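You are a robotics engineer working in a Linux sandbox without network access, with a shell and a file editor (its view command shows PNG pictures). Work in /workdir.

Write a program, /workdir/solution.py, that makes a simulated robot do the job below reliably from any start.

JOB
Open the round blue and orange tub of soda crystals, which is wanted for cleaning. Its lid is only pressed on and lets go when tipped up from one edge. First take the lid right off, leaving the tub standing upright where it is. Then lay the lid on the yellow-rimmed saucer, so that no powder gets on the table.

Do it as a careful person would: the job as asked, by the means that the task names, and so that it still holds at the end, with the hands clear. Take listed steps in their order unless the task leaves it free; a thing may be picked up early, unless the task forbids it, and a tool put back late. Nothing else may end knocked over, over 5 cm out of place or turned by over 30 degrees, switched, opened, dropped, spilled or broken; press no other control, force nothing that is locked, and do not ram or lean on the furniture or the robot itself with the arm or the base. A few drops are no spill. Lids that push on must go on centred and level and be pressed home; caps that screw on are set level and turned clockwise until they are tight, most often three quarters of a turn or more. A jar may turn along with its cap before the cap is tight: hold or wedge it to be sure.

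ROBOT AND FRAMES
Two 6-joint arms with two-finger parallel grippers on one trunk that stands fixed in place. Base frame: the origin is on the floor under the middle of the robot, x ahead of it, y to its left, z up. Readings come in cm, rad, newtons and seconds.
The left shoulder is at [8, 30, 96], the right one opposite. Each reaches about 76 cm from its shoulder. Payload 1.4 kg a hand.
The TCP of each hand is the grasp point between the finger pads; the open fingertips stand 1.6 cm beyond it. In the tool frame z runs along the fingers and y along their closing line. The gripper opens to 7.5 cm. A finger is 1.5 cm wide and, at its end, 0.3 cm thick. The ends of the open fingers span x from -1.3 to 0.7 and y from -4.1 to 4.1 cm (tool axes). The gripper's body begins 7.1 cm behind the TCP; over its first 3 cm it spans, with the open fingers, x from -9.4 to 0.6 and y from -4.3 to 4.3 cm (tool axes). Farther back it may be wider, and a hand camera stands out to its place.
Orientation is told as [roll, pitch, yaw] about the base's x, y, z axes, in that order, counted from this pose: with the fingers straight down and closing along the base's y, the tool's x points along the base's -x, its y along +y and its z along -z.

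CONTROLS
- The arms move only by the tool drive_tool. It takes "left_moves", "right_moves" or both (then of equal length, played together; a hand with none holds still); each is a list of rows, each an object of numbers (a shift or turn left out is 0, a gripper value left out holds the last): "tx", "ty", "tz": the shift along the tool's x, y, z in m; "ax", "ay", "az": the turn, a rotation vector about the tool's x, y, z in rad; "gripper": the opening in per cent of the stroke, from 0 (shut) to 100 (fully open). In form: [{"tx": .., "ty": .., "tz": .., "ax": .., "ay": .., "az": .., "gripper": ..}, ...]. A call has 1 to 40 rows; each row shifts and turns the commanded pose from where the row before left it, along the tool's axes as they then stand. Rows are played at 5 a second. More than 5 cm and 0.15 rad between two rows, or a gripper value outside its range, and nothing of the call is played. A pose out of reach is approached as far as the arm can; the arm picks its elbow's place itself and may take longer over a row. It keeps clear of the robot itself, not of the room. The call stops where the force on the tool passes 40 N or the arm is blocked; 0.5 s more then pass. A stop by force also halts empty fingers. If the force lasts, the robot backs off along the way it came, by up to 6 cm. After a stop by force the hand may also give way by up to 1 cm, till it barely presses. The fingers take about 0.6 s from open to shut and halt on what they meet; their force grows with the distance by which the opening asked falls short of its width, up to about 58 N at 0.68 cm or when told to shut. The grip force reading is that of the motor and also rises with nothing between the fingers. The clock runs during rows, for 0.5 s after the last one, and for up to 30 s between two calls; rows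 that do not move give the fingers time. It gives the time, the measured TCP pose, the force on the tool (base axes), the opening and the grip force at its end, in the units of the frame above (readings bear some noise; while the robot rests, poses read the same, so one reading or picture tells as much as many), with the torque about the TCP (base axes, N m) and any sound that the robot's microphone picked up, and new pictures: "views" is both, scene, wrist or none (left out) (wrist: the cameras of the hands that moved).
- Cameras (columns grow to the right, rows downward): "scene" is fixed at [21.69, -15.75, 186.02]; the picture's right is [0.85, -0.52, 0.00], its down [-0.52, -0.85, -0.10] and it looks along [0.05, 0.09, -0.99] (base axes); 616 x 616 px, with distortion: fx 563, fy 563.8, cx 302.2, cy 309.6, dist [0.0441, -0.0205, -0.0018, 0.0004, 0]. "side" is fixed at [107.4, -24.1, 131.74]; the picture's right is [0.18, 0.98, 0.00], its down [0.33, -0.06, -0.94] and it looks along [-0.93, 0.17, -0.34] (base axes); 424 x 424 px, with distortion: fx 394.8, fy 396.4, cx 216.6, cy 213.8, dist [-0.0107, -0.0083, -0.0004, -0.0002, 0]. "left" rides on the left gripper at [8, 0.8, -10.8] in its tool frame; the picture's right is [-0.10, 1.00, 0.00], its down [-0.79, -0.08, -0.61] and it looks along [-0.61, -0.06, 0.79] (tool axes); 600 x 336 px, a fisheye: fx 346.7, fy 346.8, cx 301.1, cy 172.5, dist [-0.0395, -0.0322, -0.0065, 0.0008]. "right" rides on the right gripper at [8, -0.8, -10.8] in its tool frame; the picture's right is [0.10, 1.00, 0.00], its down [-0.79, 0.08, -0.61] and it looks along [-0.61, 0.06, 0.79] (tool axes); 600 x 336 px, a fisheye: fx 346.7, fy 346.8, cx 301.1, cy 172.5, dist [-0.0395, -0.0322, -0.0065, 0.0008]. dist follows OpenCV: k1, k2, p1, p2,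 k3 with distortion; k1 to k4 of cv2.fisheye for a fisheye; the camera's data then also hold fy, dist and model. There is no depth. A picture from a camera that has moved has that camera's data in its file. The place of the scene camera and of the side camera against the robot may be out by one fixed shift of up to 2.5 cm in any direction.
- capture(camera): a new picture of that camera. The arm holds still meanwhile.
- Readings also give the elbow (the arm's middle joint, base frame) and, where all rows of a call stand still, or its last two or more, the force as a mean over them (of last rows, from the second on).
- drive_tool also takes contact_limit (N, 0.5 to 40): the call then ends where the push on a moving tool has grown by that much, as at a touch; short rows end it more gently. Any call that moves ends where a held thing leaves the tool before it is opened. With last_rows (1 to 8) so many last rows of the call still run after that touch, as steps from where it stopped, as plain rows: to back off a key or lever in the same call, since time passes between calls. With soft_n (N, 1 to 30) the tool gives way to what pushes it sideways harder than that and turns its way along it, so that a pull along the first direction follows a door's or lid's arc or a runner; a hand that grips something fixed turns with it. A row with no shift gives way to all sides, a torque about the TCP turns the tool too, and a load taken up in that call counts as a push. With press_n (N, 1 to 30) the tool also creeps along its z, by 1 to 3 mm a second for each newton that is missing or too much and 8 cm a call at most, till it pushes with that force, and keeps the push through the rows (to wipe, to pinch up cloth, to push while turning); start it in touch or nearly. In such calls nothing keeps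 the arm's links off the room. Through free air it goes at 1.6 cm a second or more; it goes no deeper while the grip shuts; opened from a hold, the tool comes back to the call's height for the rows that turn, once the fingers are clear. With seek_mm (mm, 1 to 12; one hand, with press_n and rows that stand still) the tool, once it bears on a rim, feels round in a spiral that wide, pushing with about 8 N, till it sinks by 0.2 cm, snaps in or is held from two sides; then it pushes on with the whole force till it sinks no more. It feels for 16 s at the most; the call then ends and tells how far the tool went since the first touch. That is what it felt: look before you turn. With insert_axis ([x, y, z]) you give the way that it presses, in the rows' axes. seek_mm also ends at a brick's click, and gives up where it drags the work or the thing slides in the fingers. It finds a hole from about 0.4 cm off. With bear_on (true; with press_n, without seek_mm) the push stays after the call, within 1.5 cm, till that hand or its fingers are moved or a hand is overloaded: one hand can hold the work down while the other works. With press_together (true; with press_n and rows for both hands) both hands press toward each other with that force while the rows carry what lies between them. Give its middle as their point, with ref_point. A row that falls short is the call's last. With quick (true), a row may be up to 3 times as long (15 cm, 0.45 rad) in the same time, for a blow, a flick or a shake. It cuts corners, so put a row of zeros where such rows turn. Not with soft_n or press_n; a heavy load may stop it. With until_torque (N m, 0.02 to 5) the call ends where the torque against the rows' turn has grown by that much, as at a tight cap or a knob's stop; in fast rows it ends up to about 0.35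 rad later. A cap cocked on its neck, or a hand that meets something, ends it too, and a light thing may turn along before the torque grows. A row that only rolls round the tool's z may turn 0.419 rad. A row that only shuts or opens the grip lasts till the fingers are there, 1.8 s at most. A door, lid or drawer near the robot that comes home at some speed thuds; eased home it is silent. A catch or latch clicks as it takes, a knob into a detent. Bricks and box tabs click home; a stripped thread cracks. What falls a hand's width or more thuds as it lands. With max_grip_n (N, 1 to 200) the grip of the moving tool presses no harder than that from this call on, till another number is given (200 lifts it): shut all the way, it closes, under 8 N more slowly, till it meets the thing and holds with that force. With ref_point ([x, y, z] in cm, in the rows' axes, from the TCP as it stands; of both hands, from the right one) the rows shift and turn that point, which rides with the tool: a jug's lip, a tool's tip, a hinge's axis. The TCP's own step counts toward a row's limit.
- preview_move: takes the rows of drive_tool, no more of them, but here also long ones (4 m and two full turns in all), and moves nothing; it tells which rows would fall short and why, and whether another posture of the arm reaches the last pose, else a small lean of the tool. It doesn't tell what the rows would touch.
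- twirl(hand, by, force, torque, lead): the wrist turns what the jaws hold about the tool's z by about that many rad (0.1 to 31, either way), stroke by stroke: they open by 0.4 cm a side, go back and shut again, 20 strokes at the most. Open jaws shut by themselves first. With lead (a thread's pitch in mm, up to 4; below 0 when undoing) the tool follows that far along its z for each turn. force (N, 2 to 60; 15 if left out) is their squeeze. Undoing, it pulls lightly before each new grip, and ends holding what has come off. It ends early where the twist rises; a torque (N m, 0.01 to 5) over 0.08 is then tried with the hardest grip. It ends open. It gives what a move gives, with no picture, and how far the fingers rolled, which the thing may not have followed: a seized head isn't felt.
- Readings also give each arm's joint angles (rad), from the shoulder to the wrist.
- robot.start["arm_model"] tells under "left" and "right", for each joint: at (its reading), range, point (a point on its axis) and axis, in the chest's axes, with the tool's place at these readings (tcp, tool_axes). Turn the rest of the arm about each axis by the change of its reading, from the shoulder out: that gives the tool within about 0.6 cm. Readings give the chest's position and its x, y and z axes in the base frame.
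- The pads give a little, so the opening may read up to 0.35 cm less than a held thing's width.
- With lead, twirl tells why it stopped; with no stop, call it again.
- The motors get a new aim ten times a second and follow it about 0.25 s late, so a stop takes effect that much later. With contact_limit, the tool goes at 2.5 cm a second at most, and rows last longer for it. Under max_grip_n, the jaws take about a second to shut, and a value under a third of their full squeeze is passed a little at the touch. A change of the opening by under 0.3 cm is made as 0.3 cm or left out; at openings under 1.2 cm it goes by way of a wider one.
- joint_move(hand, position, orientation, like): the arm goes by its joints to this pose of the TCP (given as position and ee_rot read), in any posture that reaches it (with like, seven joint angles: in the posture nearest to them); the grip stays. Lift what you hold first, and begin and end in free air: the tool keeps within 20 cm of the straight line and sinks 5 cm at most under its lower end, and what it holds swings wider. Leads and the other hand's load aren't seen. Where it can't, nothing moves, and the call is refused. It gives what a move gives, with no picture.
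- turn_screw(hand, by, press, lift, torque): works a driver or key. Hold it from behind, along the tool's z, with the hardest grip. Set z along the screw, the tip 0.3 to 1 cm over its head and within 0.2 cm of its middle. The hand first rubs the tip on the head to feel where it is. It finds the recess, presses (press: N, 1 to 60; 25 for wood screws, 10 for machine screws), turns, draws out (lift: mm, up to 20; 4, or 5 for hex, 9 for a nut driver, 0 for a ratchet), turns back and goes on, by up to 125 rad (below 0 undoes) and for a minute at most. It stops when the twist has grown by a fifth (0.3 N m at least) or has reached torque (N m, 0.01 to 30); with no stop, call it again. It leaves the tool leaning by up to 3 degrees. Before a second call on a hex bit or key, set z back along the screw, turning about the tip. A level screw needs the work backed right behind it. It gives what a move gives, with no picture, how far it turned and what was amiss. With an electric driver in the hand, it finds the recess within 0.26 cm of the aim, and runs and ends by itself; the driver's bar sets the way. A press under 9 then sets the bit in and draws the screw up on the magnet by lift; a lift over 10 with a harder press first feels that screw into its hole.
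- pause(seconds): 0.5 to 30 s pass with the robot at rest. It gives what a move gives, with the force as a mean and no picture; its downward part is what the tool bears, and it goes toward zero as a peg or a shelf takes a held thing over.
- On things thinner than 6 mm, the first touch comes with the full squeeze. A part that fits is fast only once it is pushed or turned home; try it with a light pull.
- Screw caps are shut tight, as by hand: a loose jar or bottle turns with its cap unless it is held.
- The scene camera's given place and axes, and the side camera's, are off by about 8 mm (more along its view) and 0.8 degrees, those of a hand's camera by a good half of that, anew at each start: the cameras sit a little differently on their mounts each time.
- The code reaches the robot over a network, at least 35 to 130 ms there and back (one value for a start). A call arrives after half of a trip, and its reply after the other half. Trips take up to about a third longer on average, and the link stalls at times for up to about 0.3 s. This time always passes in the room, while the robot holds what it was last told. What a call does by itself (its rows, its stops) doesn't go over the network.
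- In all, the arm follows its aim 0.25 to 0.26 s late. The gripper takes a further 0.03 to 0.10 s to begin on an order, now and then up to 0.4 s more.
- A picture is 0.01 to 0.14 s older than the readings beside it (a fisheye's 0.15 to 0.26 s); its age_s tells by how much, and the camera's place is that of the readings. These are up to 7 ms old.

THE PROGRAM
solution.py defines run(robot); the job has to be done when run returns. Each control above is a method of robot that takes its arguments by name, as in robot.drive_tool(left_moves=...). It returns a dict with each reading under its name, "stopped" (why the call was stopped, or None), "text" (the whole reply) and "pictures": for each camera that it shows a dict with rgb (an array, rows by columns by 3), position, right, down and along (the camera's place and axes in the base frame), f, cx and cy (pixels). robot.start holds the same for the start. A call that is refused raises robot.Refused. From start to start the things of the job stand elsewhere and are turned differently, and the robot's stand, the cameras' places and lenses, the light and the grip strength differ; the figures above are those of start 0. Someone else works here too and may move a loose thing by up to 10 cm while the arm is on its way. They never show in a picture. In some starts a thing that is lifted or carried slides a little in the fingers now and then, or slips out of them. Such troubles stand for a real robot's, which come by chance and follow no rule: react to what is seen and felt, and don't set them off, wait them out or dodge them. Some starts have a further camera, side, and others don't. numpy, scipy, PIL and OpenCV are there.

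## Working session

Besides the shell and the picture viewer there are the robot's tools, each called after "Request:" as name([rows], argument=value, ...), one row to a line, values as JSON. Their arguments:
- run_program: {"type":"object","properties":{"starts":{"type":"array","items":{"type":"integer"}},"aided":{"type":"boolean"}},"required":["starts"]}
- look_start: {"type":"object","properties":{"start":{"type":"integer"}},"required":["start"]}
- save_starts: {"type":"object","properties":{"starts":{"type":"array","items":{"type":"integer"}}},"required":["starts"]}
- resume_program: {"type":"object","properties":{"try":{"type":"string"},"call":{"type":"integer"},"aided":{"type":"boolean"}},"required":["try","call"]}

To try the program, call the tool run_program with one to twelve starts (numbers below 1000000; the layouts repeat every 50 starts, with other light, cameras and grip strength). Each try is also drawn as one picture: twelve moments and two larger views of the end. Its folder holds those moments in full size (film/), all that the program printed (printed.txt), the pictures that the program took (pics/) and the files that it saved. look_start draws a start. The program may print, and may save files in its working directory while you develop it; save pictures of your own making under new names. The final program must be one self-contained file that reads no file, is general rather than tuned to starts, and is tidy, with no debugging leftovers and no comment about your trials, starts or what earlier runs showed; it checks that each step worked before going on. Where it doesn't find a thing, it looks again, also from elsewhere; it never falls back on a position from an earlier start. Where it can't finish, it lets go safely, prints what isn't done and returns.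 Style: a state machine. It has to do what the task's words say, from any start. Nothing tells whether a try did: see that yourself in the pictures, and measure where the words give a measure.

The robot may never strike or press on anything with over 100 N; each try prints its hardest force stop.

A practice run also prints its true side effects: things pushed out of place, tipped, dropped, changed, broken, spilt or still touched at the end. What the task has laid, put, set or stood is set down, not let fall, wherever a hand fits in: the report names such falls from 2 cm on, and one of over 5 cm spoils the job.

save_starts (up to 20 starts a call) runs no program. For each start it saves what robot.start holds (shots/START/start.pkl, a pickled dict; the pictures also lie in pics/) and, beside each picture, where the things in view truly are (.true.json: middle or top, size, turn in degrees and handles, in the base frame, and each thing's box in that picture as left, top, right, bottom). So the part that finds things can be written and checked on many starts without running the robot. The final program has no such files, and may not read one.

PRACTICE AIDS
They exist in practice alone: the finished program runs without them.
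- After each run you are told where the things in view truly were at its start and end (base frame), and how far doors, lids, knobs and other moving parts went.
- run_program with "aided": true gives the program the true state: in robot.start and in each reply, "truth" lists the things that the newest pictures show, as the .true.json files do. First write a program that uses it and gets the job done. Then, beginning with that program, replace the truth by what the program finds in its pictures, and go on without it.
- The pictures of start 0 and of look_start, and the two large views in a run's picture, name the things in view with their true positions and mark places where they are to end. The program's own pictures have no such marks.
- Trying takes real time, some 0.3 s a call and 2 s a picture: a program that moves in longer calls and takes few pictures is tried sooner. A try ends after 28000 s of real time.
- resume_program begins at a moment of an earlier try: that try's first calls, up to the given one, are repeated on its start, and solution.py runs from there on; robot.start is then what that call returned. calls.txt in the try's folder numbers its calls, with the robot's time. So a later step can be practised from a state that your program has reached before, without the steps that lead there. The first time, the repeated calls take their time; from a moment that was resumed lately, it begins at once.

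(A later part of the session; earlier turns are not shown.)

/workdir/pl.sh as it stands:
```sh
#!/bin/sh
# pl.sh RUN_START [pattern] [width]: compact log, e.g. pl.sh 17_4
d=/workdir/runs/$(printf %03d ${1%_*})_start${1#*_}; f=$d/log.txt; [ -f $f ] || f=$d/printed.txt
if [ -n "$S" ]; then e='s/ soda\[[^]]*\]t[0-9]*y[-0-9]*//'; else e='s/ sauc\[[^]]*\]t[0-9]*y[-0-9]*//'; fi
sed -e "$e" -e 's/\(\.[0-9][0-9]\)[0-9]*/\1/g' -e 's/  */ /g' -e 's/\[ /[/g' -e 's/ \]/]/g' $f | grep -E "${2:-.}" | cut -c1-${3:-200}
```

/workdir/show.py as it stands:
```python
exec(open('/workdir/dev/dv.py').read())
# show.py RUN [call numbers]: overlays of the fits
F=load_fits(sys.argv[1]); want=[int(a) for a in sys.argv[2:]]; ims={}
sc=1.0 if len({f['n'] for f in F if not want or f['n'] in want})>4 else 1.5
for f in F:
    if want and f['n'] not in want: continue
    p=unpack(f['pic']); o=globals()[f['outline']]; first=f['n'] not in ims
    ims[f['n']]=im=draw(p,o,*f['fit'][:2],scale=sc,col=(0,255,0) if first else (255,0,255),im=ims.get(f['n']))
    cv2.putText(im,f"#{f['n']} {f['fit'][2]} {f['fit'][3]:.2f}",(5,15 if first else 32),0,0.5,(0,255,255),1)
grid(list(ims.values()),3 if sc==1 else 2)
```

```bash
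cd /workdir && ./pl.sh 26_12 '#|SQUE|POP|PLAN|lid_gap|fit|Not' 185 | sed -n 14,100p | grep -v cap | cut -c1-185 | head -64
```

```text
 fit tub [49.88 -15.84 100.2] d[-0.23 -0.67 0.15] n[-2.16 -0.68] 244 1.00
 #9 t21 | l [52.08 -10.4 97.07] e[-0.01 0.24 0.14] w1.35 F[2 0 0] m0.41 | r [48.11 -22.46 96.04] e[-0.02 -0.21 0.58] w7.49 F[0 -1 2] m0.38 soda[49.5,-17.0,94.0]t0y157 lid[49.5,-17.0,99.
 fit tub [49.57 -18.42 100.81] d[-0.25 -0.28 0.47] n[1.14 2.48] 141 0.93
 #11 t22 | l [51.59 -11.5 97.04] e[-0.06 0.17 -1.31] w1.35 F[0 0 -3] m0.43 soda[49.5,-17.0,94.0]t0y157 lid[49.5,-17.0,99.2]t0y157
 #12 t23 | l [51.69 -11.39 97.29] e[-0.02 0.01 -1.46] w1.35 F[0 0 -4] m0.43 soda[49.5,-17.0,94.0]t0y157 lid[49.5,-17.0,99.2]t0y157
 fit tub [49.64 -18.18 100.87] d[0.07 0.25 0.11] n[0.97 2.55] 137 0.94
 #14 t24 | l [51.75 -11.26 97.83] e[0.12 -0.22 -0.93] w1.35 F[5 -2 -2] m0.43 soda[49.5,-17.0,94.0]t0y157 lid[49.5,-17.0,99.2]t0y157
 fit tub [49.53 -16.17 100.22] d[-0.04 -0.23 0.21] n[-1.98 -1.1] 103 0.77
 fit tub [49.53 -16.17 100.22] d[-0.1 -0.5 0.03] n[-1.97 -1.09] 103 0.77
 fit tub [52.01 -19.37 100.26] d[0.02 -0.79 0.13] n[-0.86 -5.64] 60 0.48
 fit tub [52.14 -17.72 100.43] d[0. -1.57 0.18] n[-0.38 -5.08] 65 0.47
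 #16 t26 | r [48.33 -21.97 96.07] e[-0.28 -0.21 0.18] w7.49 F[-4 1 -1] m0.38 soda[49.5,-17.0,94.0]t0y157 lid[49.5,-17.0,99.2]t0y157
 #17 t28 | l [51.51 -12.03 97.63] e[-0.02 0.27 0.43] w1.35 F[-3 3 2] m0.44 | r [48.53 -21.19 96.05] e[0.01 -0.19 -0.24] w7.49 F[5 -2 1] m0.38 soda[49.5,-17.0,94.0]t0y157 lid[49.5,-17.0,
 #18 t29 | l [51.53 -12.68 97.64] e[0.22 0.67 0.43] w1.35 F[-4 5 2] m0.45 | r [48.8 -20.68 96.02] e[-0.11 -0.75 -0.41] w7.49 F[2 -3 0] m0.39 soda[49.6,-17.0,94.0]t0y156 lid[49.6,-17.0,9
 #19 t30 | l [51.46 -12.81 97.64] e[1.3 1.58 0.38] w1.35 F[-2 8 2] m0.46 | r [48.81 -20.58 95.97] e[0.05 -1.54 -0.45] w7.49 F[4 -8 2] m0.39 soda[49.6,-17.0,94.0]t0y156 lid[49.6,-17.0,99
 #20 t31 | l [51.37 -12.92 97.68] e[2.39 2.47 0.37] w1.35 F[-3 10 4] m0.45 | r [48.81 -20.51 95.99] e[0.21 -2.36 -0.41] w7.49 F[0 -9 1] m0.39 soda[49.6,-17.0,94.0]t0y156 lid[49.6,-17.0,
 #21 t32 | l [51.28 -13.04 97.69] e[3.48 3.32 0.33] w1.33 F[-4 14 3] m0.45 | r [48.8 -20.44 95.99] e[0.38 -3.17 -0.42] w7.49 F[-1 -11 3] m0.39 soda[49.6,-17.0,94.0]t0y156 lid[49.6,-17.0
 #22 t32 | l [51.24 -13.16 97.72] e[4.64 4.12 0.32] w1.33 F[-1 16 2] m0.45 | r [48.79 -20.4 95.96] e[0.57 -3.99 -0.45] w7.49 F[-8 -9 0] m0.39 soda[49.6,-17.1,94.0]t0y156 lid[49.6,-17.1,
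 #23 t33 | l [51.16 -13.25 97.76] e[5.8 4.92 0.32] w1.33 F[-2 20 4] m0.45 | r [48.78 -20.32 95.93] e[0.77 -4.77 -0.49] w7.49 F[-2 -16 3] m0.39 soda[49.6,-17.1,94.0]t0y156 lid[49.6,-17.1
 #24 t34 | l [51.07 -13.34 97.79] e[6.93 5.67 0.31] w1.33 F[0 23 2] m0.45 | r [48.79 -20.25 95.96] e[0.99 -5.55 -0.48] w7.49 F[-4 -16 3] m0.39 soda[49.6,-17.1,94.0]t0y156 lid[49.6,-17.1
 SQUEEZE 18.0 [(array([-2., -19., -1.]), np.float64(0.11)), (array([5., 19., -6.]), np.float64(0.13))]
 #25 t35 | l [51.17 -13.33 98.16] e[7.03 5.68 0.27] w2.05 F[1 21 0] m0.45 soda[49.6,-17.1,94.0]t0y156 lid[49.6,-17.1,99.2]t0y156
 fit tub [48.87 -18.98 100.94] d[-0.75 -0.76 0.16] n[1.41 2.62] 146 0.92
 fit body [48.82 -18.97 100.93] d[-0.05 0.01 -0.] n[1.09 2.66] 94 0.93
 lid_gap -0.04
 #27 t36 | l [51.17 -13.34 98.] e[7.03 5.67 -0.19] w2.52 F[2 19 -1] m0.45 soda[49.7,-17.1,94.0]t0y156 lid[49.7,-17.1,99.2]t0y156
 fit tub [48.9 -19.01 100.98] d[-0.72 -0.8 0.2] n[1.35 2.61] 151 0.95
 fit body [48.86 -18.99 100.98] d[-0.04 0.03 0.] n[1.02 2.72] 97 0.97
 lid_gap -0.04
 #29 t38 | l [51.16 -13.37 97.7] e[7.03 5.64 -0.78] w3.15 F[3 19 -2] m0.46 soda[49.7,-17.2,94.0]t0y156 lid[49.7,-17.2,99.2]t0y156
 fit tub [48.94 -19.02 100.98] d[-0.69 -0.82 0.21] n[1.22 2.54] 154 0.96
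 fit body [48.92 -18.99 100.99] d[-0.02 0.04 0.01] n[1. 2.72] 98 0.98
 lid_gap -0.04
 #31 t39 | l [51.14 -13.37 97.41] e[7. 5.63 -1.36] w3.82 F[4 19 -2] m0.46 soda[49.7,-17.2,94.0]t0y156 lid[49.7,-17.2,99.2]t0y156
 fit tub [48.98 -19.04 101.02] d[-0.65 -0.85 0.25] n[1.19 2.47] 153 0.94
 fit body [48.95 -19. 101.03] d[-0.04 0.04 0.01] n[0.92 2.67] 95 0.95
 lid_gap -0.04
 #33 t41 | l [51.14 -13.39 97.27] e[7.01 5.61 -1.79] w4.50 F[5 18 -2] m0.46 soda[49.7,-17.2,94.0]t0y156 lid[49.7,-17.2,99.5]t2y155
 fit tub [49.06 -18.95 101.07] d[-0.57 -0.77 0.3] n[1.25 2.97] 121 0.74
 fit body [49.02 -19.02 101.05] d[-0.05 -0.07 -0.02] n[1.01 2.69] 98 0.96
 lid_gap 0.23
 #35 t42 | l [50.81 -13.63 95.68] e[6.65 5.41 -1.73] w1.30 F[3 18 3] m0.46 soda[49.8,-17.3,94.0]t0y156 lid[49.8,-17.3,99.5]t1y155
 POPPED False 18.0
 #36 t45 | l [51.44 -12.98 95.72] e[0.12 0.37 -1.42] w1.33 F[-5 4 2] m0.46 | r [49.08 -20.91 95.75] e[0.16 -0.95 -0.64] w7.49 F[-2 -1 -2] m0.42 soda[49.9,-17.3,94.0]t0y156 lid[49.8,-17.
 #37 t46 | l [51.9 -10. 97.4] e[0. -0.21 -0.85] w1.30 F[4 -3 -3] m0.40 | r [47.95 -23.26 96.09] e[-0.16 -0.04 0.06] w7.49 F[-4 2 0] m0.37 soda[49.8,-17.3,94.0]t0y156 lid[49.8,-17.3,99.3
 fit tub [50.19 -18.38 100.84] d[0.56 -0.2 -0.09] n[0.84 2.4] 137 0.87
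 #39 t47 | l [52.28 -11.35 97.73] e[-0.06 0.26 0.57] w1.30 F[-3 3 0] m0.42 soda[49.8,-17.3,94.0]t0y156 lid[49.8,-17.3,99.3]t0y152
 fit tub [49.88 -18.64 100.76] d[-0.31 -0.24 -0.03] n[1.19 2.65] 143 0.93
 #41 t48 | l [51.88 -11.72 97.67] e[0.12 0.07 0.44] w1.30 F[1 -1 1] m0.43 soda[49.8,-17.3,94.0]t0y156 lid[49.8,-17.3,99.3]t0y152
 fit tub [49.89 -16.95 100.35] d[0.37 -0.78 0.12] n[-2.06 -1.71] 74 0.52
 fit tub [49.89 -16.96 100.35] d[0.24 0.2 -0.13] n[-2.05 -1.79] 76 0.54
 fit tub [52.39 -19.71 100.32] d[0.22 -2.05 -0.29] n[-0.91 -5.23] 58 0.45
 fit tub [49.89 -16.97 100.36] d[2.4 0.96 0.23] n[-2.09 -1.81] 73 0.52
Not done: the tub is not where it was
 #43 t51 | l [51.45 -8.86 97.3] e[0.04 -0.24 -0.88] w1.30 F[3 -3 -2] m0.38 | r [47.14 -26.25 96.13] e[-0.25 0.01 0.11] w7.49 F[-4 3 -2] m0.33 soda[49.8,-17.3,94.0]t0y156 lid[49.8,-17.3,
 #44 t57 | l [33.91 29.79 106.62] e[0.13 -0.15 -0.39] w1.30 F[2 -1 1] m0.19 | r [28.42 -46.52 106.87] e[0.09 -0. -0.15] w7.49 F[2 -1 2] m0.18 soda[49.8,-17.3,94.0]t0y156 lid[49.8,-17.3,
 PLAN [51.1 -16.81 98.28] [41.43 16.01 89.08] left in -118 hd -88 dip -2 s0.98 off[0. 0. 2.09] | right in 63 hd 63 dip 36 s0.00 off[0. 0. 1.77] [np.float64(0.8), np.float64(0.1)]
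 #46 t65 | l [52.86 -6.01 110.61] e[0.19 0.23 0.73] w7.49 F[0 1 2] m0.26 | r [44.8 -28.62 105.12] e[-0.31 -0.27 0.09] w7.49 F[-2 1 0] m0.36 soda[49.8,-17.3,94.0]t0y156 lid[49.8,-17.3,99
 fit tub [49.88 -19.12 100.78] d[-0.1 -0.04 0.04] n[1.38 2.45] 268 0.96
 fit tub [50.23 -16.18 100.2] d[-0.12 -0.73 0.2] n[-2.11 -0.43] 208 0.87
 PLAN [51.1 -16.81 98.28] [41.43 16.01 89.08] left in -118 hd -88 dip -2 s0.98 off[-0.98 -1.87 1.88] | right in 63 hd 63 dip 36 s0.00 off[-1.06 0.6 1.63] [np.float64(0.7), np.float64(0.
 #49 t68 | l [51.73 -7.89 110.31] e[0.07 0.22 0.64] w1.27 F[1 0 2] m0.28 | r [44.14 -27.95 104.77] e[0.1 -0.21 -0.13] w7.49 F[4 -3 2] m0.38 soda[49.8,-17.3,94.0]t0y156 lid[49.8,-17.3,99
 fit tub [49.84 -19.03 100.69] d[-0.19 -0.28 -0.08] n[1.4 2.36] 260 0.95
 fit tub [50.3 -16.07 100.24] d[-0.26 -0.6 0.16] n[-2.13 -0.51] 199 0.83
```

```bash
cd /workdir && python3 show.py 26_12 15 42 8 33 34; ./pl.sh 26_29 '#|SQUE|POP|PLAN|lid_gap|fit|Not' 185 | sed -n '/POPPED/,$p' | grep -v cap | cut -c1-185 | head -56
```

```text
 POPPED True 18.0
 #35 t52 | l [58.65 -14.93 97.16] e[0.08 0.03 0.12] w1.29 F[9 -4 -2] m0.32 | r [56.81 -24.38 96.09] e[-0.14 -0.51 -0.72] w7.50 F[8 -2 1] m0.41 soda[57.8,-20.7,94.0]t0y-35 lid[57.9,-20.6
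 #36 t54 | l [58.71 -11.44 97.35] e[-0.01 -0.06 -1.06] w1.29 F[6 -3 -2] m0.30 | r [55.94 -26.94 96.21] e[0.07 0.07 0.4] w7.50 F[8 -3 3] m0.30 soda[57.8,-20.7,94.0]t0y-35 lid[57.8,-20.6,
 #37 t59 | l [33.86 29.56 106.95] e[0.05 -0.29 -0.08] w1.29 F[2 -1 3] m0.20 | r [33.8 -29.88 107.08] e[0.01 -0.04 0.06] w7.50 F[2 -1 2] m0.17 soda[57.8,-20.7,94.0]t0y-35 lid[57.8,-20.6,
 PLAN [58.67 -21.8 98.4] [70.02 8.7 89.2] left in -82 hd -82 dip 2 s1.00 off[0. 0. 2.23]
 #39 t67 | l [59.22 -10.79 110.83] e[-0.08 0.35 0.7] w7.50 F[-2 1 1] m0.37 soda[57.8,-20.7,94.0]t0y-35 lid[57.8,-20.6,99.3]t0y-36
 fit tub [56.37 -21.19 100.52] d[-0.13 -0.26 0.01] n[1.28 1.48] 212 0.96
 PLAN [58.67 -21.8 98.4] [70.02 8.7 89.2] left in -82 hd -82 dip 2 s1.00 off[-2.06 0.88 1.79]
 #41 t69 | l [57.64 -10.15 109.15] e[0.4 0.11 -0.52] w2.85 F[3 -2 -2] m0.37 soda[57.8,-20.7,94.0]t0y-35 lid[57.8,-20.6,99.3]t0y-36
 fit tub [56.45 -21.18 100.99] d[-0.01 -0.21 -0.18] n[0.81 1.55] 261 0.98
 #43 t72 | l [55.53 -12.7 100.48] e[0.18 0.28 0.94] w2.85 F[1 0 2] m0.41 soda[57.8,-20.7,94.0]t0y-35 lid[57.8,-20.6,99.3]t0y-36
 fit tub [56.87 -20.9 100.5] d[0.3 0.05 -0.39] n[1.78 2.47] 148 0.86
 #45 t74 | l [55.81 -13.62 99.38] e[-0.05 0.32 0.19] w2.85 F[-5 3 1] m0.42 soda[57.8,-20.7,94.0]t0y-35 lid[57.8,-20.6,99.3]t0y-36
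 #46 t74 | l [56. -13.53 99.97] e[-0.05 0.18 -0.3] w2.85 F[-1 0 0] m0.42 soda[57.8,-20.7,94.0]t0y-35 lid[57.8,-20.6,99.3]t0y-36
 fit tub [57.01 -20.66 100.66] d[0.13 0.21 0.19] n[1.99 2.72] 111 0.82
 #48 t76 | l [56.11 -13.39 100.18] e[0.06 -0.1 -0.05] w2.85 F[2 -2 0] m0.42 soda[57.8,-20.7,94.0]t0y-35 lid[57.8,-20.6,99.3]t0y-36
 #49 t77 | l [56.14 -14.23 100.26] e[-0.04 0.27 0.72] w2.85 F[-4 3 1] m0.43 soda[57.8,-20.7,94.0]t0y-35 lid[57.8,-20.6,99.3]t0y-36
 #50 t78 | l [56.23 -14.25 99.78] e[0. 0.24 0.51] w2.85 F[-4 3 1] m0.43 soda[57.8,-20.7,94.0]t0y-35 lid[57.8,-20.6,99.3]t0y-36
 #51 t80 | l [56.48 -15.41 100.01] e[0.14 0.42 0.57] w2.85 F[-8 7 0] m0.44 soda[57.9,-20.8,94.0]t0y-36 lid[57.9,-20.7,99.3]t0y-37
 #52 t82 | l [56.6 -15.44 99.97] e[0.26 0.39 0.53] w0.86 F[-5 5 2] m0.45 soda[57.9,-20.9,94.0]t0y-36 lid[58.0,-20.9,99.6]t4y-36
 #53 t84 | l [56.66 -15.35 100.48] e[-0.02 -0.04 -1.53] w0.86 F[8 -4 -3] m0.44 soda[58.0,-20.9,94.0]t0y-36 lid[57.9,-20.9,99.9]t4y-37
 fit body [57.12 -20.89 101.03] d[0.13 -0.2 0.43] n[1.73 2.83] 94 1.00
 fit body [57.12 -20.89 101.03] d[0. -0.01 -0.] n[1.77 2.79] 93 0.98
 lid_gap 0.23
 #55 t86 | l [56.64 -15.42 101.77] e[0.14 0.13 -1.57] w0.86 F[1 1 -1] m0.44 soda[58.0,-20.9,94.0]t0y-36 lid[58.0,-21.0,101.2]t4y-37
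 fit body [56.93 -21.06 100.7] d[-0.02 -0.31 0.1] n[1.76 2.69] 100 0.96
 fit body [56.93 -21.06 100.7] d[-0. 0. 0.] n[1.75 2.71] 100 0.96
 lid_gap -0.32
 #57 t89 | l [56.59 -15.43 100.67] e[0.05 -0.01 1.5] w0.86 F[-3 2 3] m0.44 soda[58.0,-20.9,94.0]t0y-36 lid[57.9,-21.0,100.5]t4y-37
 #58 t90 | l [56.54 -15.45 101.61] e[0. -0.03 2.42] w2.74 F[-1 1 2] m0.44 soda[58.0,-20.9,94.0]t0y-36 lid[57.9,-21.1,99.7]t5y-37
Not done: the lid does not come off
 #59 t92 | l [56.42 -12.53 101.01] e[0.29 -0.31 -0.93] w2.76 F[4 -3 -2] m0.41 soda[58.0,-20.9,94.0]t0y-36 lid[57.9,-21.1,99.6]t3y-37
 #60 t98 | l [33.89 29.5 106.94] e[0.1 -0.36 -0.08] w2.76 F[1 0 0] m0.18 | r [33.76 -29.84 107.03] e[-0.03 0. 0.01] w7.50 F[1 -1 1] m0.17 soda[58.0,-20.9,94.0]t0y-36 lid[57.9,-21.1,99.6
 PLAN [58.67 -22.28 98.4] [70.02 8.7 89.2] left in -110 hd -90 dip -3 s0.98 off[0. 0. 1.96] | right in 70 hd 70 dip 36 s0.00 off[0. 0. 1.52] [np.float64(0.5), np.float64(0.2)]
 #62 t106 | l [60.75 -11.5 110.37] e[0.06 0.31 0.52] w7.50 F[-8 4 -1] m0.24 | r [52.36 -33.44 105.02] e[0.02 0.2 0.1] w7.50 F[2 0 1] m0.24 soda[58.0,-20.9,94.0]t0y-36 lid[57.9,-21.1,99.
 fit tub [56.3 -21.39 100.71] d[0.48 0.91 0.46] n[-0.47 -1.34] 258 0.91
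 fit tub [58.25 -21.08 99.97] d[-0.06 0.05 -0.03] n[-5.35 0.43] 225 0.93
 PLAN [58.67 -22.28 98.4] [70.02 8.7 89.2] left in -95 hd -85 dip -6 s0.99 off[-2.45 0.67 2.58] | right in 75 hd 75 dip 36 s0.00 off[-0.92 1.24 1.13] [np.float64(0.4), np.float64(0.3)]
 #65 t110 | l [57.72 -11.02 109.72] e[0.41 -0.04 -0.74] w3.30 F[0 0 1] m0.34 | r [51.73 -32.66 104.05] e[0.24 -0.2 -0.47] w7.50 F[3 -2 2] m0.33 soda[58.0,-20.9,94.0]t0y-36 lid[57.9,-21.
 fit tub [56.4 -21.53 100.79] d[-0.28 -0.29 -0.3] n[-0.4 -1.16] 256 0.94
 fit tub [58.15 -20.67 100.12] d[-0.02 -0.49 0.1] n[-5.34 0.21] 221 0.88
 #68 t114 | l [57.4 -13.72 98.51] e[-0.15 0.1 0.32] w1.20 F[-4 3 2] m0.37 | r [56.08 -27.13 95.83] e[0.08 -0.11 0.38] w7.50 F[-5 2 -2] m0.34 soda[58.0,-20.9,94.0]t0y-36 lid[57.9,-21.1,9
 fit tub [56.8 -21.11 100.65] d[0.48 0.65 -0.2] n[-1.12 -1.9] 88 0.60
 fit tub [56.81 -21.1 100.65] d[0.09 -0.13 0.04] n[-1.12 -1.89] 88 0.60
 fit tub [56.8 -21.1 100.65] d[0.52 2.22 -0.53] n[-1.11 -1.89] 88 0.60
 fit tub [55.16 -18.78 101.18] d[-0.14 0.29 0.51] n[1.12 5.62] 58 0.46
Not done: the tub is not where it was
 #70 t117 | l [57.09 -10.79 98.29] e[-0.01 -0.28 -0.78] w1.20 F[4 -2 -1] m0.33 | r [55.09 -29.9 95.95] e[-0.02 0.12 0.41] w7.50 F[-7 4 -1] m0.23 soda[58.0,-20.9,94.0]t0y-36 lid[57.9,-21
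 #71 t124 | l [33.82 29.65 106.91] e[0.02 -0.21 -0.12] w1.20 F[0 0 0] m0.19 | r [33.91 -29.9 107.06] e[0.12 -0.05 0.04] w7.50 F[0 -2 -2] m0.18 soda[58.0,-20.9,94.0]t0y-36 lid[57.9,-21.1
 PLAN [58.67 -22.28 98.4] [70.02 8.7 89.2] left in -110 hd -90 dip -6 s0.99 off[0. 0. 2.61] | right in 60 hd 60 dip 36 s0.00 off[0. 0. 1.18] [np.float64(0.7), np.float64(0.2)]
 #73 t132 | l [60.77 -11.78 110.95] e[0.08 0.02 0.43] w7.50 F[-8 4 -1] m0.24 | r [52.25 -33.55 104.73] e[0.08 -0. 0.15] w7.50 F[4 -2 3] m0.31 soda[58.0,-20.9,94.0]t0y-36 lid[57.9,-21.1,
 fit tub [56.32 -21.32 100.67] d[-0.25 -0.64 -0.31] n[-0.49 -1.46] 216 0.96
 fit tub [58.23 -21.08 99.97] d[-0.15 -0.07 -0.03] n[-5.34 0.43] 224 0.92
 PLAN [58.67 -22.28 98.4] [70.02 8.7 89.2] left in -110 hd -90 dip -6 s0.99 off[-2.44 0.7 2.55] | right in 60 hd 60 dip 36 s0.00 off[-0.9 1.24 1.13] [np.float64(0.6), np.float64(0.2)]
 #76 t135 | l [58.85 -11.03 109.54] e[0.6 0.07 -0.9] w4.55 F[11 -4 -2] m0.24 | r [51.47 -32.57 104.24] e[0.21 -0.27 -0.29] w7.50 F[4 -3 3] m0.37 soda[58.0,-20.9,94.0]t0y-36 lid[57.9,-21
 fit tub [56.26 -21.38 101.1] d[-0.23 -0.15 -0.22] n[-0.65 -1.3] 252 0.90
```

View /workdir/v/a.png

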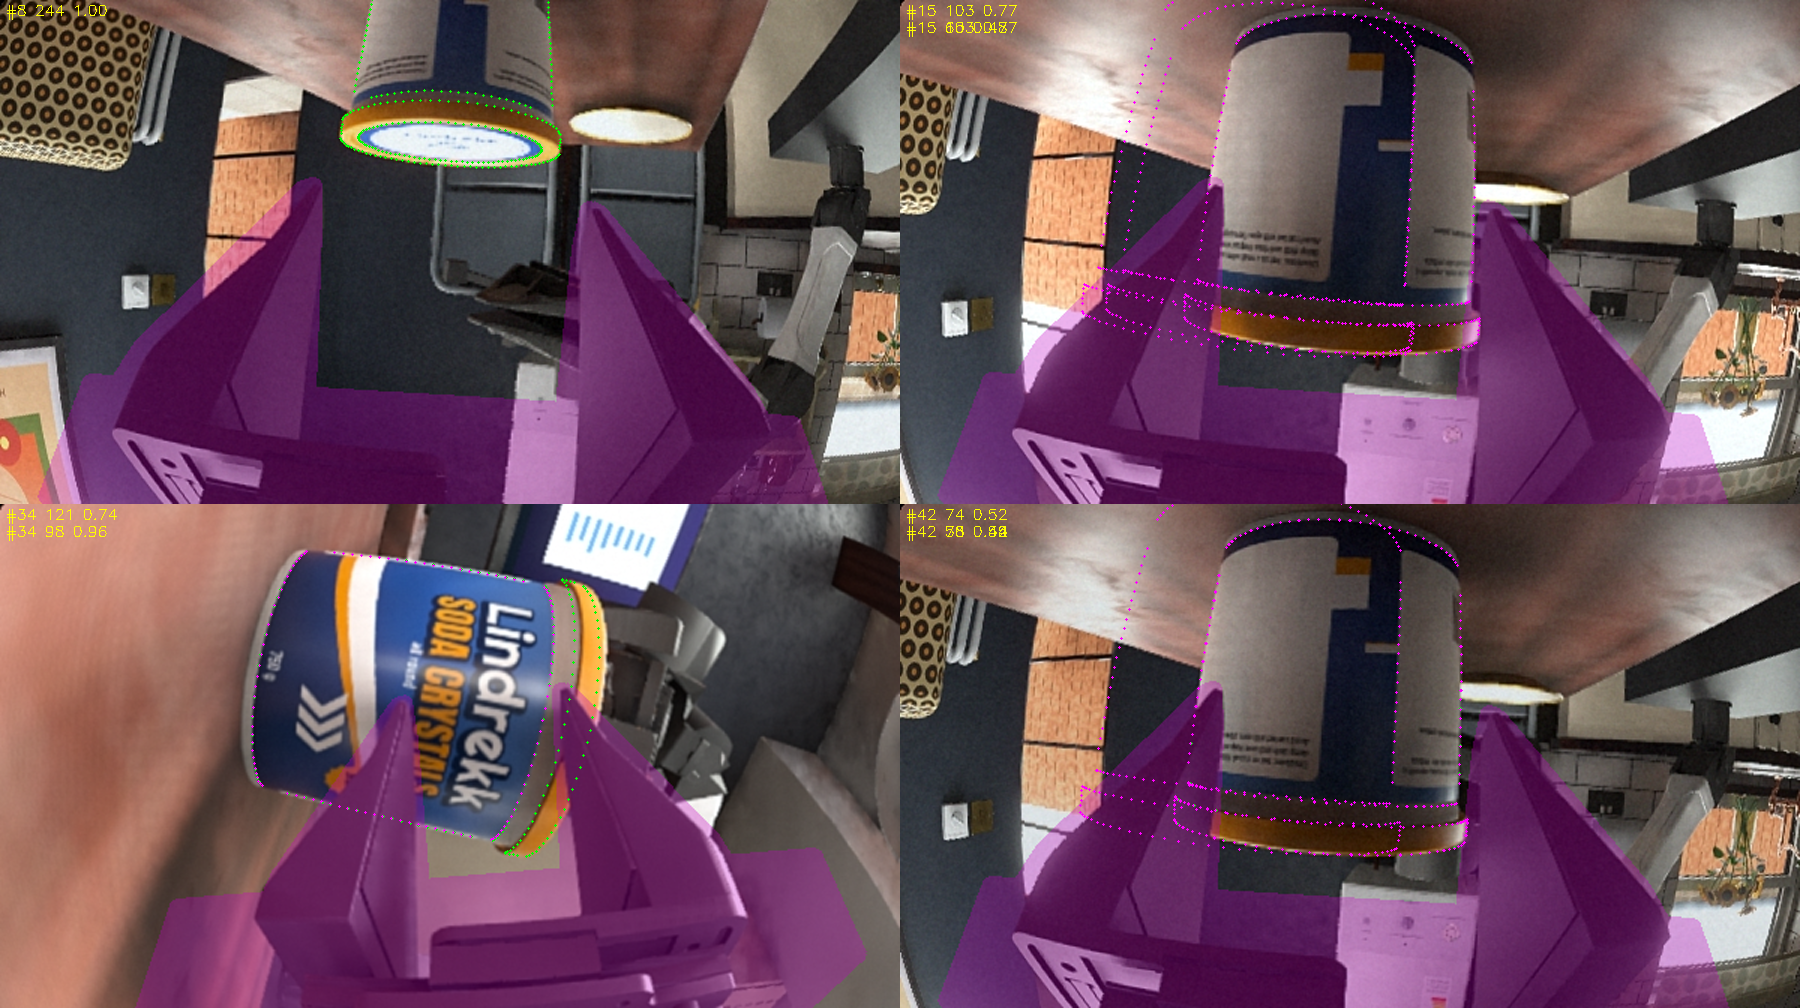

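```bash
cd /workdir && S= ./pl.sh 26_6 '#|SQUE|POP|PLAN|lid_gap|fit|Not' 200 | sed -n '/POPPED/,$p' | grep -v cap | sed 's/soda\[[^]]*\]t[0-9]*y[-0-9]*//' | cut -c1-150 | head -52
```

```text
 POPPED True 18.0
 #66 t88 | r [68.72 7.84 95.71] e[-0.23 -0.2 -0.3] w1.34 F[-3 -2 1] m0.56 | l [66.82 16.34 94.87] e[0.24 0.04 -0.7] w7.50 F[-2 1 -1] m0.01  lid[68.5,1
 #67 t89 | r [68.02 5.27 96.06] e[-0.47 0.67 -0.97] w1.34 F[8 3 -2] m0.50 | l [65.23 18.42 96.02] e[0.11 -0.82 -0.89] w7.50 F[6 0 1] m0.13  lid[68.5,1
 #68 t96 | l [34.34 30.14 106.6] e[0.53 0.36 -0.4] w7.50 F[2 -1 3] m0.21 | r [35.03 -30.95 107.28] e[1.21 -0.85 0.27] w1.34 F[2 1 2] m0.18  lid[68.5,1
 PLAN [69.62 12.8 101.32] [68.03 -16.84 92.12] right in -7 hd -7 dip 2 s1.00 off[0. 0. -2.09]
 #70 t102 | r [58.22 16.03 109.31] e[-1.27 -0.2 0.59] w7.46 F[-4 -6 -1] m0.35  lid[68.5,13.1,99.3]t0y82
 fit tub [69.43 12.69 99.13] d[0.35 -0.18 -0.04] n[1.15 1.7] 257 0.97
 PLAN [69.62 12.8 101.32] [68.03 -16.84 92.12] right in -7 hd -7 dip 2 s1.00 off[0.02 0.19 -2.06]
 #72 t104 | r [58.35 16.13 109.56] e[-1.15 -0.28 0.8] w2.82 F[-4 -6 -1] m0.34  lid[68.5,13.1,99.3]t0y82
 fit tub [69.39 12.76 99.13] d[0.29 -0.1 -0.15] n[1.19 1.68] 261 0.98
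 #74 t107 | r [60.58 14.35 98.7] e[-1.15 0.31 1.38] w2.82 F[0 1 2] m0.39  lid[68.5,13.1,99.3]t0y82
 fit tub [69.63 12.92 99.22] d[0.01 -0.16 0.11] n[1.16 1.45] 117 0.77
 fit tub [69.63 12.92 99.22] d[-0.21 0.06 -0.] n[1.19 1.44] 117 0.77
 fit tub [69.62 12.92 99.23] d[1.75 -1.36 0.08] n[1.14 1.46] 117 0.78
 fit tub [69.64 12.92 99.22] d[2.67 0.43 -0.3] n[1.24 1.43] 117 0.77
 #76 t109 | r [61.47 13.81 98.55] e[-1.24 0.28 0.71] w2.82 F[-5 -5 1] m0.39  lid[68.5,13.1,99.3]t0y82
 #77 t110 | r [61.55 13.83 98.63] e[-1.22 0.36 0.72] w2.82 F[-4 -5 1] m0.39  lid[68.5,13.1,99.3]t0y82
 #78 t111 | r [61.55 13.84 98.63] e[-1.17 0.29 0.78] w2.82 F[-5 -4 1] m0.39  lid[68.5,13.1,99.3]t0y82
 #79 t112 | r [61.55 13.83 98.67] e[-1.18 0.32 0.82] w2.82 F[0 0 2] m0.39  lid[68.5,13.1,99.3]t0y82
 #80 t113 | r [62.37 13.64 98.63] e[-1.25 0.25 0.81] w2.82 F[-5 -5 1] m0.40  lid[68.5,13.1,99.3]t0y82
 #81 t114 | r [62.41 13.65 98.59] e[-1.25 0.3 0.76] w2.82 F[-6 -5 0] m0.40  lid[68.5,13.1,99.3]t0y82
 #82 t115 | r [62.48 13.67 98.67] e[-1.17 0.3 0.74] w2.82 F[-4 -5 1] m0.40  lid[68.5,13.1,99.3]t0y82
 #83 t116 | r [62.49 13.72 98.64] e[-1.07 0.26 0.75] w2.82 F[-6 -6 1] m0.40  lid[68.5,13.1,99.3]t0y82
 #84 t118 | r [63.64 13.68 98.84] e[-1.19 0.39 1.01] w2.82 F[-6 -6 1] m0.41  lid[68.5,13.1,99.3]t0y82
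 #85 t120 | r [63.65 13.77 99.03] e[-1.19 0.47 1.19] w0.08 F[-2 -2 1] m0.42  lid[68.5,13.1,99.3]t0y82
 #86 t121 | r [63.66 13.75 99.01] e[-1.18 0.45 1.17] w2.78 F[-1 1 1] m0.42  lid[68.4,13.1,99.3]t0y82
Not done: the fingers missed the lid's rim
 #87 t123 | r [59.78 14.16 98.9] e[-0.69 0.11 -0.72] w2.78 F[5 5 -1] m0.41  lid[68.4,13.1,99.3]t0y82
 #88 t128 | l [34.26 30.21 106.54] e[0.45 0.42 -0.45] w7.50 F[2 0 2] m0.21 | r [35.07 -31.01 107.28] e[1.26 -0.89 0.28] w2.78 F[2 1 3] m0.18  lid[68.4
 PLAN [69.39 12.8 101.32] [68.03 -16.84 92.12] right in 7 hd 7 dip 2 s1.00 off[0. 0. -1.95]
 #90 t134 | r [57.58 13.35 109.3] e[-1.13 -0.14 0.44] w7.46 F[-2 -3 0] m0.46  lid[68.4,13.1,99.3]t0y82
 fit tub [69.49 12.91 99.05] d[0.58 -0.12 -0.22] n[0.56 0.99] 258 0.97
 PLAN [69.39 12.8 101.32] [68.03 -16.84 92.12] right in 7 hd 7 dip 2 s1.00 off[0.2 0.28 -2.17]
 #92 t136 | r [57.86 13.51 108.99] e[-1.05 -0.25 0.35] w5.47 F[-5 -5 1] m0.46  lid[68.4,13.1,99.3]t0y82
 fit tub [69.49 12.85 99.02] d[0.37 -0.15 -0.16] n[0.64 1.24] 259 0.97
 #94 t140 | r [60.56 12.34 98.27] e[-1.25 0.25 0.14] w2.98 F[-4 -4 1] m0.47  lid[68.4,13.1,99.3]t0y82
 fit tub [69.67 12.93 99.05] d[0.06 -0.16 0.03] n[1.26 1.19] 141 0.77
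 fit tub [69.67 12.93 99.05] d[-0.21 0. -0.09] n[1.26 1.19] 141 0.77
 fit tub [69.67 12.93 99.05] d[2.05 -0.89 0.02] n[1.24 1.19] 141 0.77
 fit tub [69.67 12.92 99.06] d[2.56 1.45 -0.36] n[1.19 1.16] 137 0.74
 #96 t142 | r [61.64 11.85 98.76] e[-1.16 0.18 0.79] w2.98 F[-5 -4 1] m0.46  lid[68.4,13.1,99.3]t0y82
 #97 t143 | r [61.51 12.12 98.53] e[-0.99 0.03 0.8] w2.98 F[-3 -3 1] m0.46  lid[68.4,13.1,99.3]t0y82
 #98 t144 | r [61.67 11.93 98.52] e[-1.06 0.15 0.71] w2.98 F[-4 -3 0] m0.46  lid[68.4,13.1,99.3]t0y82
 #99 t145 | r [61.5 12.2 98.54] e[-0.93 0.01 0.74] w2.98 F[-3 -4 2] m0.46  lid[68.4,13.1,99.3]t0y82
 #100 t146 | r [62.46 12.14 98.76] e[-1.14 0.26 0.93] w2.98 F[-5 -4 2] m0.46  lid[68.4,13.1,99.3]t0y82
 #101 t147 | r [62.43 12.27 98.65] e[-1.08 0.22 0.96] w2.98 F[-5 -4 0] m0.46  lid[68.4,13.1,99.3]t0y82
 #102 t148 | r [62.49 12.22 98.7] e[-1.13 0.3 0.94] w2.98 F[-4 -3 1] m0.46  lid[68.4,13.1,99.3]t0y82
 #103 t149 | r [62.45 12.26 98.66] e[-1.1 0.27 0.96] w2.98 F[2 1 1] m0.46  lid[68.4,13.1,99.3]t0y82
 #104 t151 | r [63.57 12.45 98.53] e[-1.34 0.43 0.91] w2.98 F[-5 -3 1] m0.46  lid[68.4,13.1,99.3]t0y82
 #105 t153 | r [63.7 12.48 98.73] e[-1.21 0.47 1.1] w0.82 F[-4 -3 1] m0.47  lid[68.5,13.1,99.4]t1y82
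 #106 STOP stopped in row 8 (right hand): the held thing left the tool; the commanded pose is now the measured one []
 #106 t155 | r [63.03 12.74 100.42] e[0. -0.01 -0.05] w0.07 F[0 -1 0] m0.45  lid[68.5,13.1,99.3]t0y79
```

```bash
cd /workdir && ./pl.sh 26_21 '#|SQUE|POP|PLAN|Not' 200 | grep -v cap | sed 's/lid\[[^]]*\]t[0-9]*y[-0-9]*//' | grep -B7 -E "slides" | cut -c1-170; ./pl.sh 26_21 PLAN 170 | uniq | cut -c1-170
```

```text
 #55 t76 | l [73.34 -5.12 96.59] e[-0.65 -0.75 -0.75] w1.31 F[4 -2 0] m0.17 | r [69.65 -14.63 97.52] e[-0.36 0.6 0.73] w7.51 F[-1 0 1] m0.13 soda[72.6,-11.0,94.0]t0y-20 
 #56 t78 | l [73.53 -5.54 96.59] e[-0.17 0.45 0.38] w1.31 F[-4 4 1] m0.14 | r [70.25 -14.27 97.44] e[-0.09 -0.16 0.66] w7.51 F[-1 0 2] m0.05 soda[72.7,-11.1,94.0]t0y-21 
 #57 t79 | l [73.41 -5.73 96.57] e[0.98 2.29 0.33] w1.30 F[-11 9 3] m0.14 | r [70.24 -14.1 97.21] e[0.61 -1.82 0.94] w7.51 F[-12 -4 -2] m0.05 soda[72.7,-11.1,94.0]t0y-22 
 #58 t80 | l [73.29 -5.94 96.62] e[2.19 4.04 0.36] w1.30 F[4 5 1] m0.15 | r [70.51 -13.89 96.5] e[1.64 -3.41 0.71] w7.51 F[-2 -5 1] m0.05 soda[72.8,-11.2,94.0]t0y-21 
 #59 t80 | l [73.16 -6.22 96.66] e[3.45 5.67 0.39] w1.30 F[6 8 -1] m0.15 | r [70.5 -13.79 96.53] e[2.46 -5.1 1.22] w7.51 F[-12 -10 -1] m0.04 soda[72.7,-11.3,94.0]t0y-22 
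 #60 t81 | l [73.18 -6.44 96.56] e[4.92 7.29 0.28] w1.30 F[-16 19 3] m0.13 | r [70.07 -13.62 95.04] e[2.92 -6.68 0.2] w7.51 F[12 -11 4] m0.07 soda[72.8,-11.4,94.0]t0y-22 
 #61 t83 | l [73.73 -5.87 96.55] e[0.01 0.12 0.34] w1.31 F[-10 5 1] m0.11 | r [70.2 -14.42 95.92] e[-0.15 -0.28 -0.82] w7.51 F[5 -1 1] m0.08 soda[72.8,-11.4,94.0]t0y-23 
Not done: the tub slides between the hands
--
 #84 t117 | l [73.79 -5.39 96.01] e[-0.5 -0.74 0.77] w1.33 F[-2 1 1] m0.24 | r [69.74 -15.14 97.79] e[-0.35 0.65 0.39] w7.51 F[9 0 2] m0.06 soda[72.8,-11.4,94.0]t0y-24 
 #85 t118 | l [73.78 -5.42 96.18] e[-0.45 -0.76 -0.91] w1.33 F[3 -1 0] m0.24 | r [69.77 -15.09 97.44] e[-0.38 0.57 -0.15] w7.51 F[-1 0 -1] m0.09 soda[72.8,-11.4,94.0]t0y-
 #86 t119 | l [73.81 -5.36 96.21] e[-0.43 -0.78 -1.41] w1.33 F[1 0 -2] m0.24 | r [69.77 -15.1 97.24] e[-0.39 0.6 0.37] w7.51 F[8 1 2] m0.08 soda[72.8,-11.4,94.0]t0y-24 
 #87 t121 | l [73.78 -5.91 96.17] e[-0.34 0.11 0.06] w1.33 F[-9 5 1] m0.22 | r [70.49 -14.63 97.42] e[-0.19 -0.06 0.37] w7.51 F[-13 -2 -2] m0.01 soda[72.8,-11.5,94.0]t0y-
 #88 t122 | l [73.84 -6.15 96.16] e[1. 1.98 0.] w1.33 F[-9 7 2] m0.20 | r [70.74 -14.45 96.79] e[0.75 -1.72 0.26] w7.51 F[4 -2 1] m0.00 soda[72.9,-11.5,94.0]t0y-25 
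 #89 t124 | l [73.72 -6.32 96.25] e[2.23 3.86 0.04] w1.33 F[-3 8 0] m0.20 | r [70.34 -14.24 95.19] e[1.12 -3.35 -0.81] w7.51 F[12 -5 1] m0.02 soda[72.9,-11.6,94.0]t0y-26 
 #90 t124 | l [74. -6.01 96.27] e[-0.13 0. 0.16] w1.33 F[2 2 1] m0.20 | r [70.33 -14.69 96.26] e[-0.35 -0.1 -0.75] w7.51 F[-7 0 -4] m0.02 soda[72.9,-11.6,94.0]t0y-26 
Not done: the tub slides between the hands
--
 #109 t156 | l [72.83 -5.83 96.24] e[-0.81 -0.81 -0.79] w1.30 F[0 0 -1] m0.39 | r [69.66 -14.92 96.34] e[-0.35 0.53 -0.91] w7.51 F[0 0 -1] m0.13 soda[72.9,-11.6,94.0]t0y-
 #110 t157 | l [72.89 -5.89 96.41] e[-0.71 -0.77 -0.21] w1.30 F[-6 3 0] m0.37 | r [69.84 -15.04 97.25] e[-0.3 0.59 -0.8] w7.51 F[-2 0 -2] m0.12 soda[72.9,-11.6,94.0]t0y-2
 #111 t159 | l [73.17 -6.16 96.68] e[-0.27 0.41 0.19] w1.30 F[-9 6 1] m0.33 | r [70.56 -14.74 97.53] e[-0.05 -0.25 0.97] w7.51 F[-6 -1 -1] m0.05 soda[73.0,-11.6,94.0]t0y-
 #112 t159 | l [73.15 -6.33 96.68] e[0.89 2.18 0.13] w1.30 F[-12 8 2] m0.32 | r [70.85 -14.47 96.95] e[1.06 -1.94 0.96] w7.51 F[9 -4 4] m0.04 soda[73.1,-11.7,94.0]t0y-27 
 #113 t160 | l [73.02 -6.51 96.71] e[2.01 3.89 0.1] w1.30 F[2 6 0] m0.33 | r [70.45 -14.26 95.76] e[1.58 -3.66 0.34] w7.51 F[14 -6 2] m0.07 soda[73.1,-11.7,94.0]t0y-27 
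 #114 t161 | l [72.94 -6.69 96.75] e[3.2 5.53 0.07] w1.28 F[6 7 -1] m0.34 | r [70.31 -14.03 95.34] e[2.37 -5.26 0.43] w7.51 F[-5 -9 0] m0.07 soda[73.2,-11.7,94.0]t0y-27 
 #115 t162 | l [73.2 -6.3 96.72] e[-0.25 0.26 0.22] w1.30 F[-2 2 0] m0.33 | r [70.43 -14.71 96.] e[-0.19 -0.2 -0.5] w7.51 F[-11 -2 -4] m0.05 soda[73.1,-11.7,94.0]t0y-28 
Not done: the tub slides between the hands
 PLAN [73.48 -11.96 99.78] [55.15 -1.29 90.58] left in -95 hd -59 dip -1 s0.98 off[0. 0. 0.] | right in 47 hd 47 dip 28 s0.00 off[0. 0. 0.] [np.float64(1.4), np.float64(0
 PLAN [73.48 -11.96 99.78] [55.15 -1.29 90.58] left in -95 hd -65 dip -2 s0.98 off[-1.21 0.55 -0.58] | right in 55 hd 55 dip 28 s0.00 off[-1.26 0.89 1.01] [np.float64(0.8
 PLAN [73.95 -11.96 99.78] [55.15 -1.29 90.58] left in -95 hd -59 dip -1 s0.98 off[0. 0. -0.24] | right in 47 hd 47 dip 28 s0.00 off[0. 0. 1.26] [np.float64(2.2), np.floa
 PLAN [73.95 -11.96 99.78] [55.15 -1.29 90.58] left in -95 hd -65 dip -2 s0.98 off[-1.24 0.47 -0.6] | right in 55 hd 55 dip 28 s0.00 off[-1.28 0.81 1.04] [np.float64(1.3)
 PLAN [74.19 -12.44 99.78] [55.15 -1.29 90.58] left in -95 hd -59 dip -1 s0.98 off[0. 0. -0.25] | right in 47 hd 47 dip 28 s0.00 off[0. 0. 1.42] [np.float64(5.3), np.floa
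 PLAN [74.19 -12.44 99.78] [55.15 -1.29 90.58] left in -95 hd -59 dip -1 s0.98 off[-1.28 0.53 -0.6] | right in 55 hd 55 dip 28 s0.00 off[-1.3 0.85 1.06] [np.float64(0.9),
 PLAN [74.42 -12.67 99.78] [55.15 -1.29 90.58] left in -95 hd -59 dip -1 s0.98 off[0. 0. -0.26] | right in 47 hd 47 dip 28 s0.00 off[0. 0. 1.49] [np.float64(9.2), np.floa
 PLAN [74.42 -12.67 99.78] [55.15 -1.29 90.58] left in -88 hd -58 dip -2 s0.98 off[-1.38 0.63 -0.57] | right in 54 hd 54 dip 28 s0.00 off[-1.38 0.99 1.01] [np.float64(0.5
```

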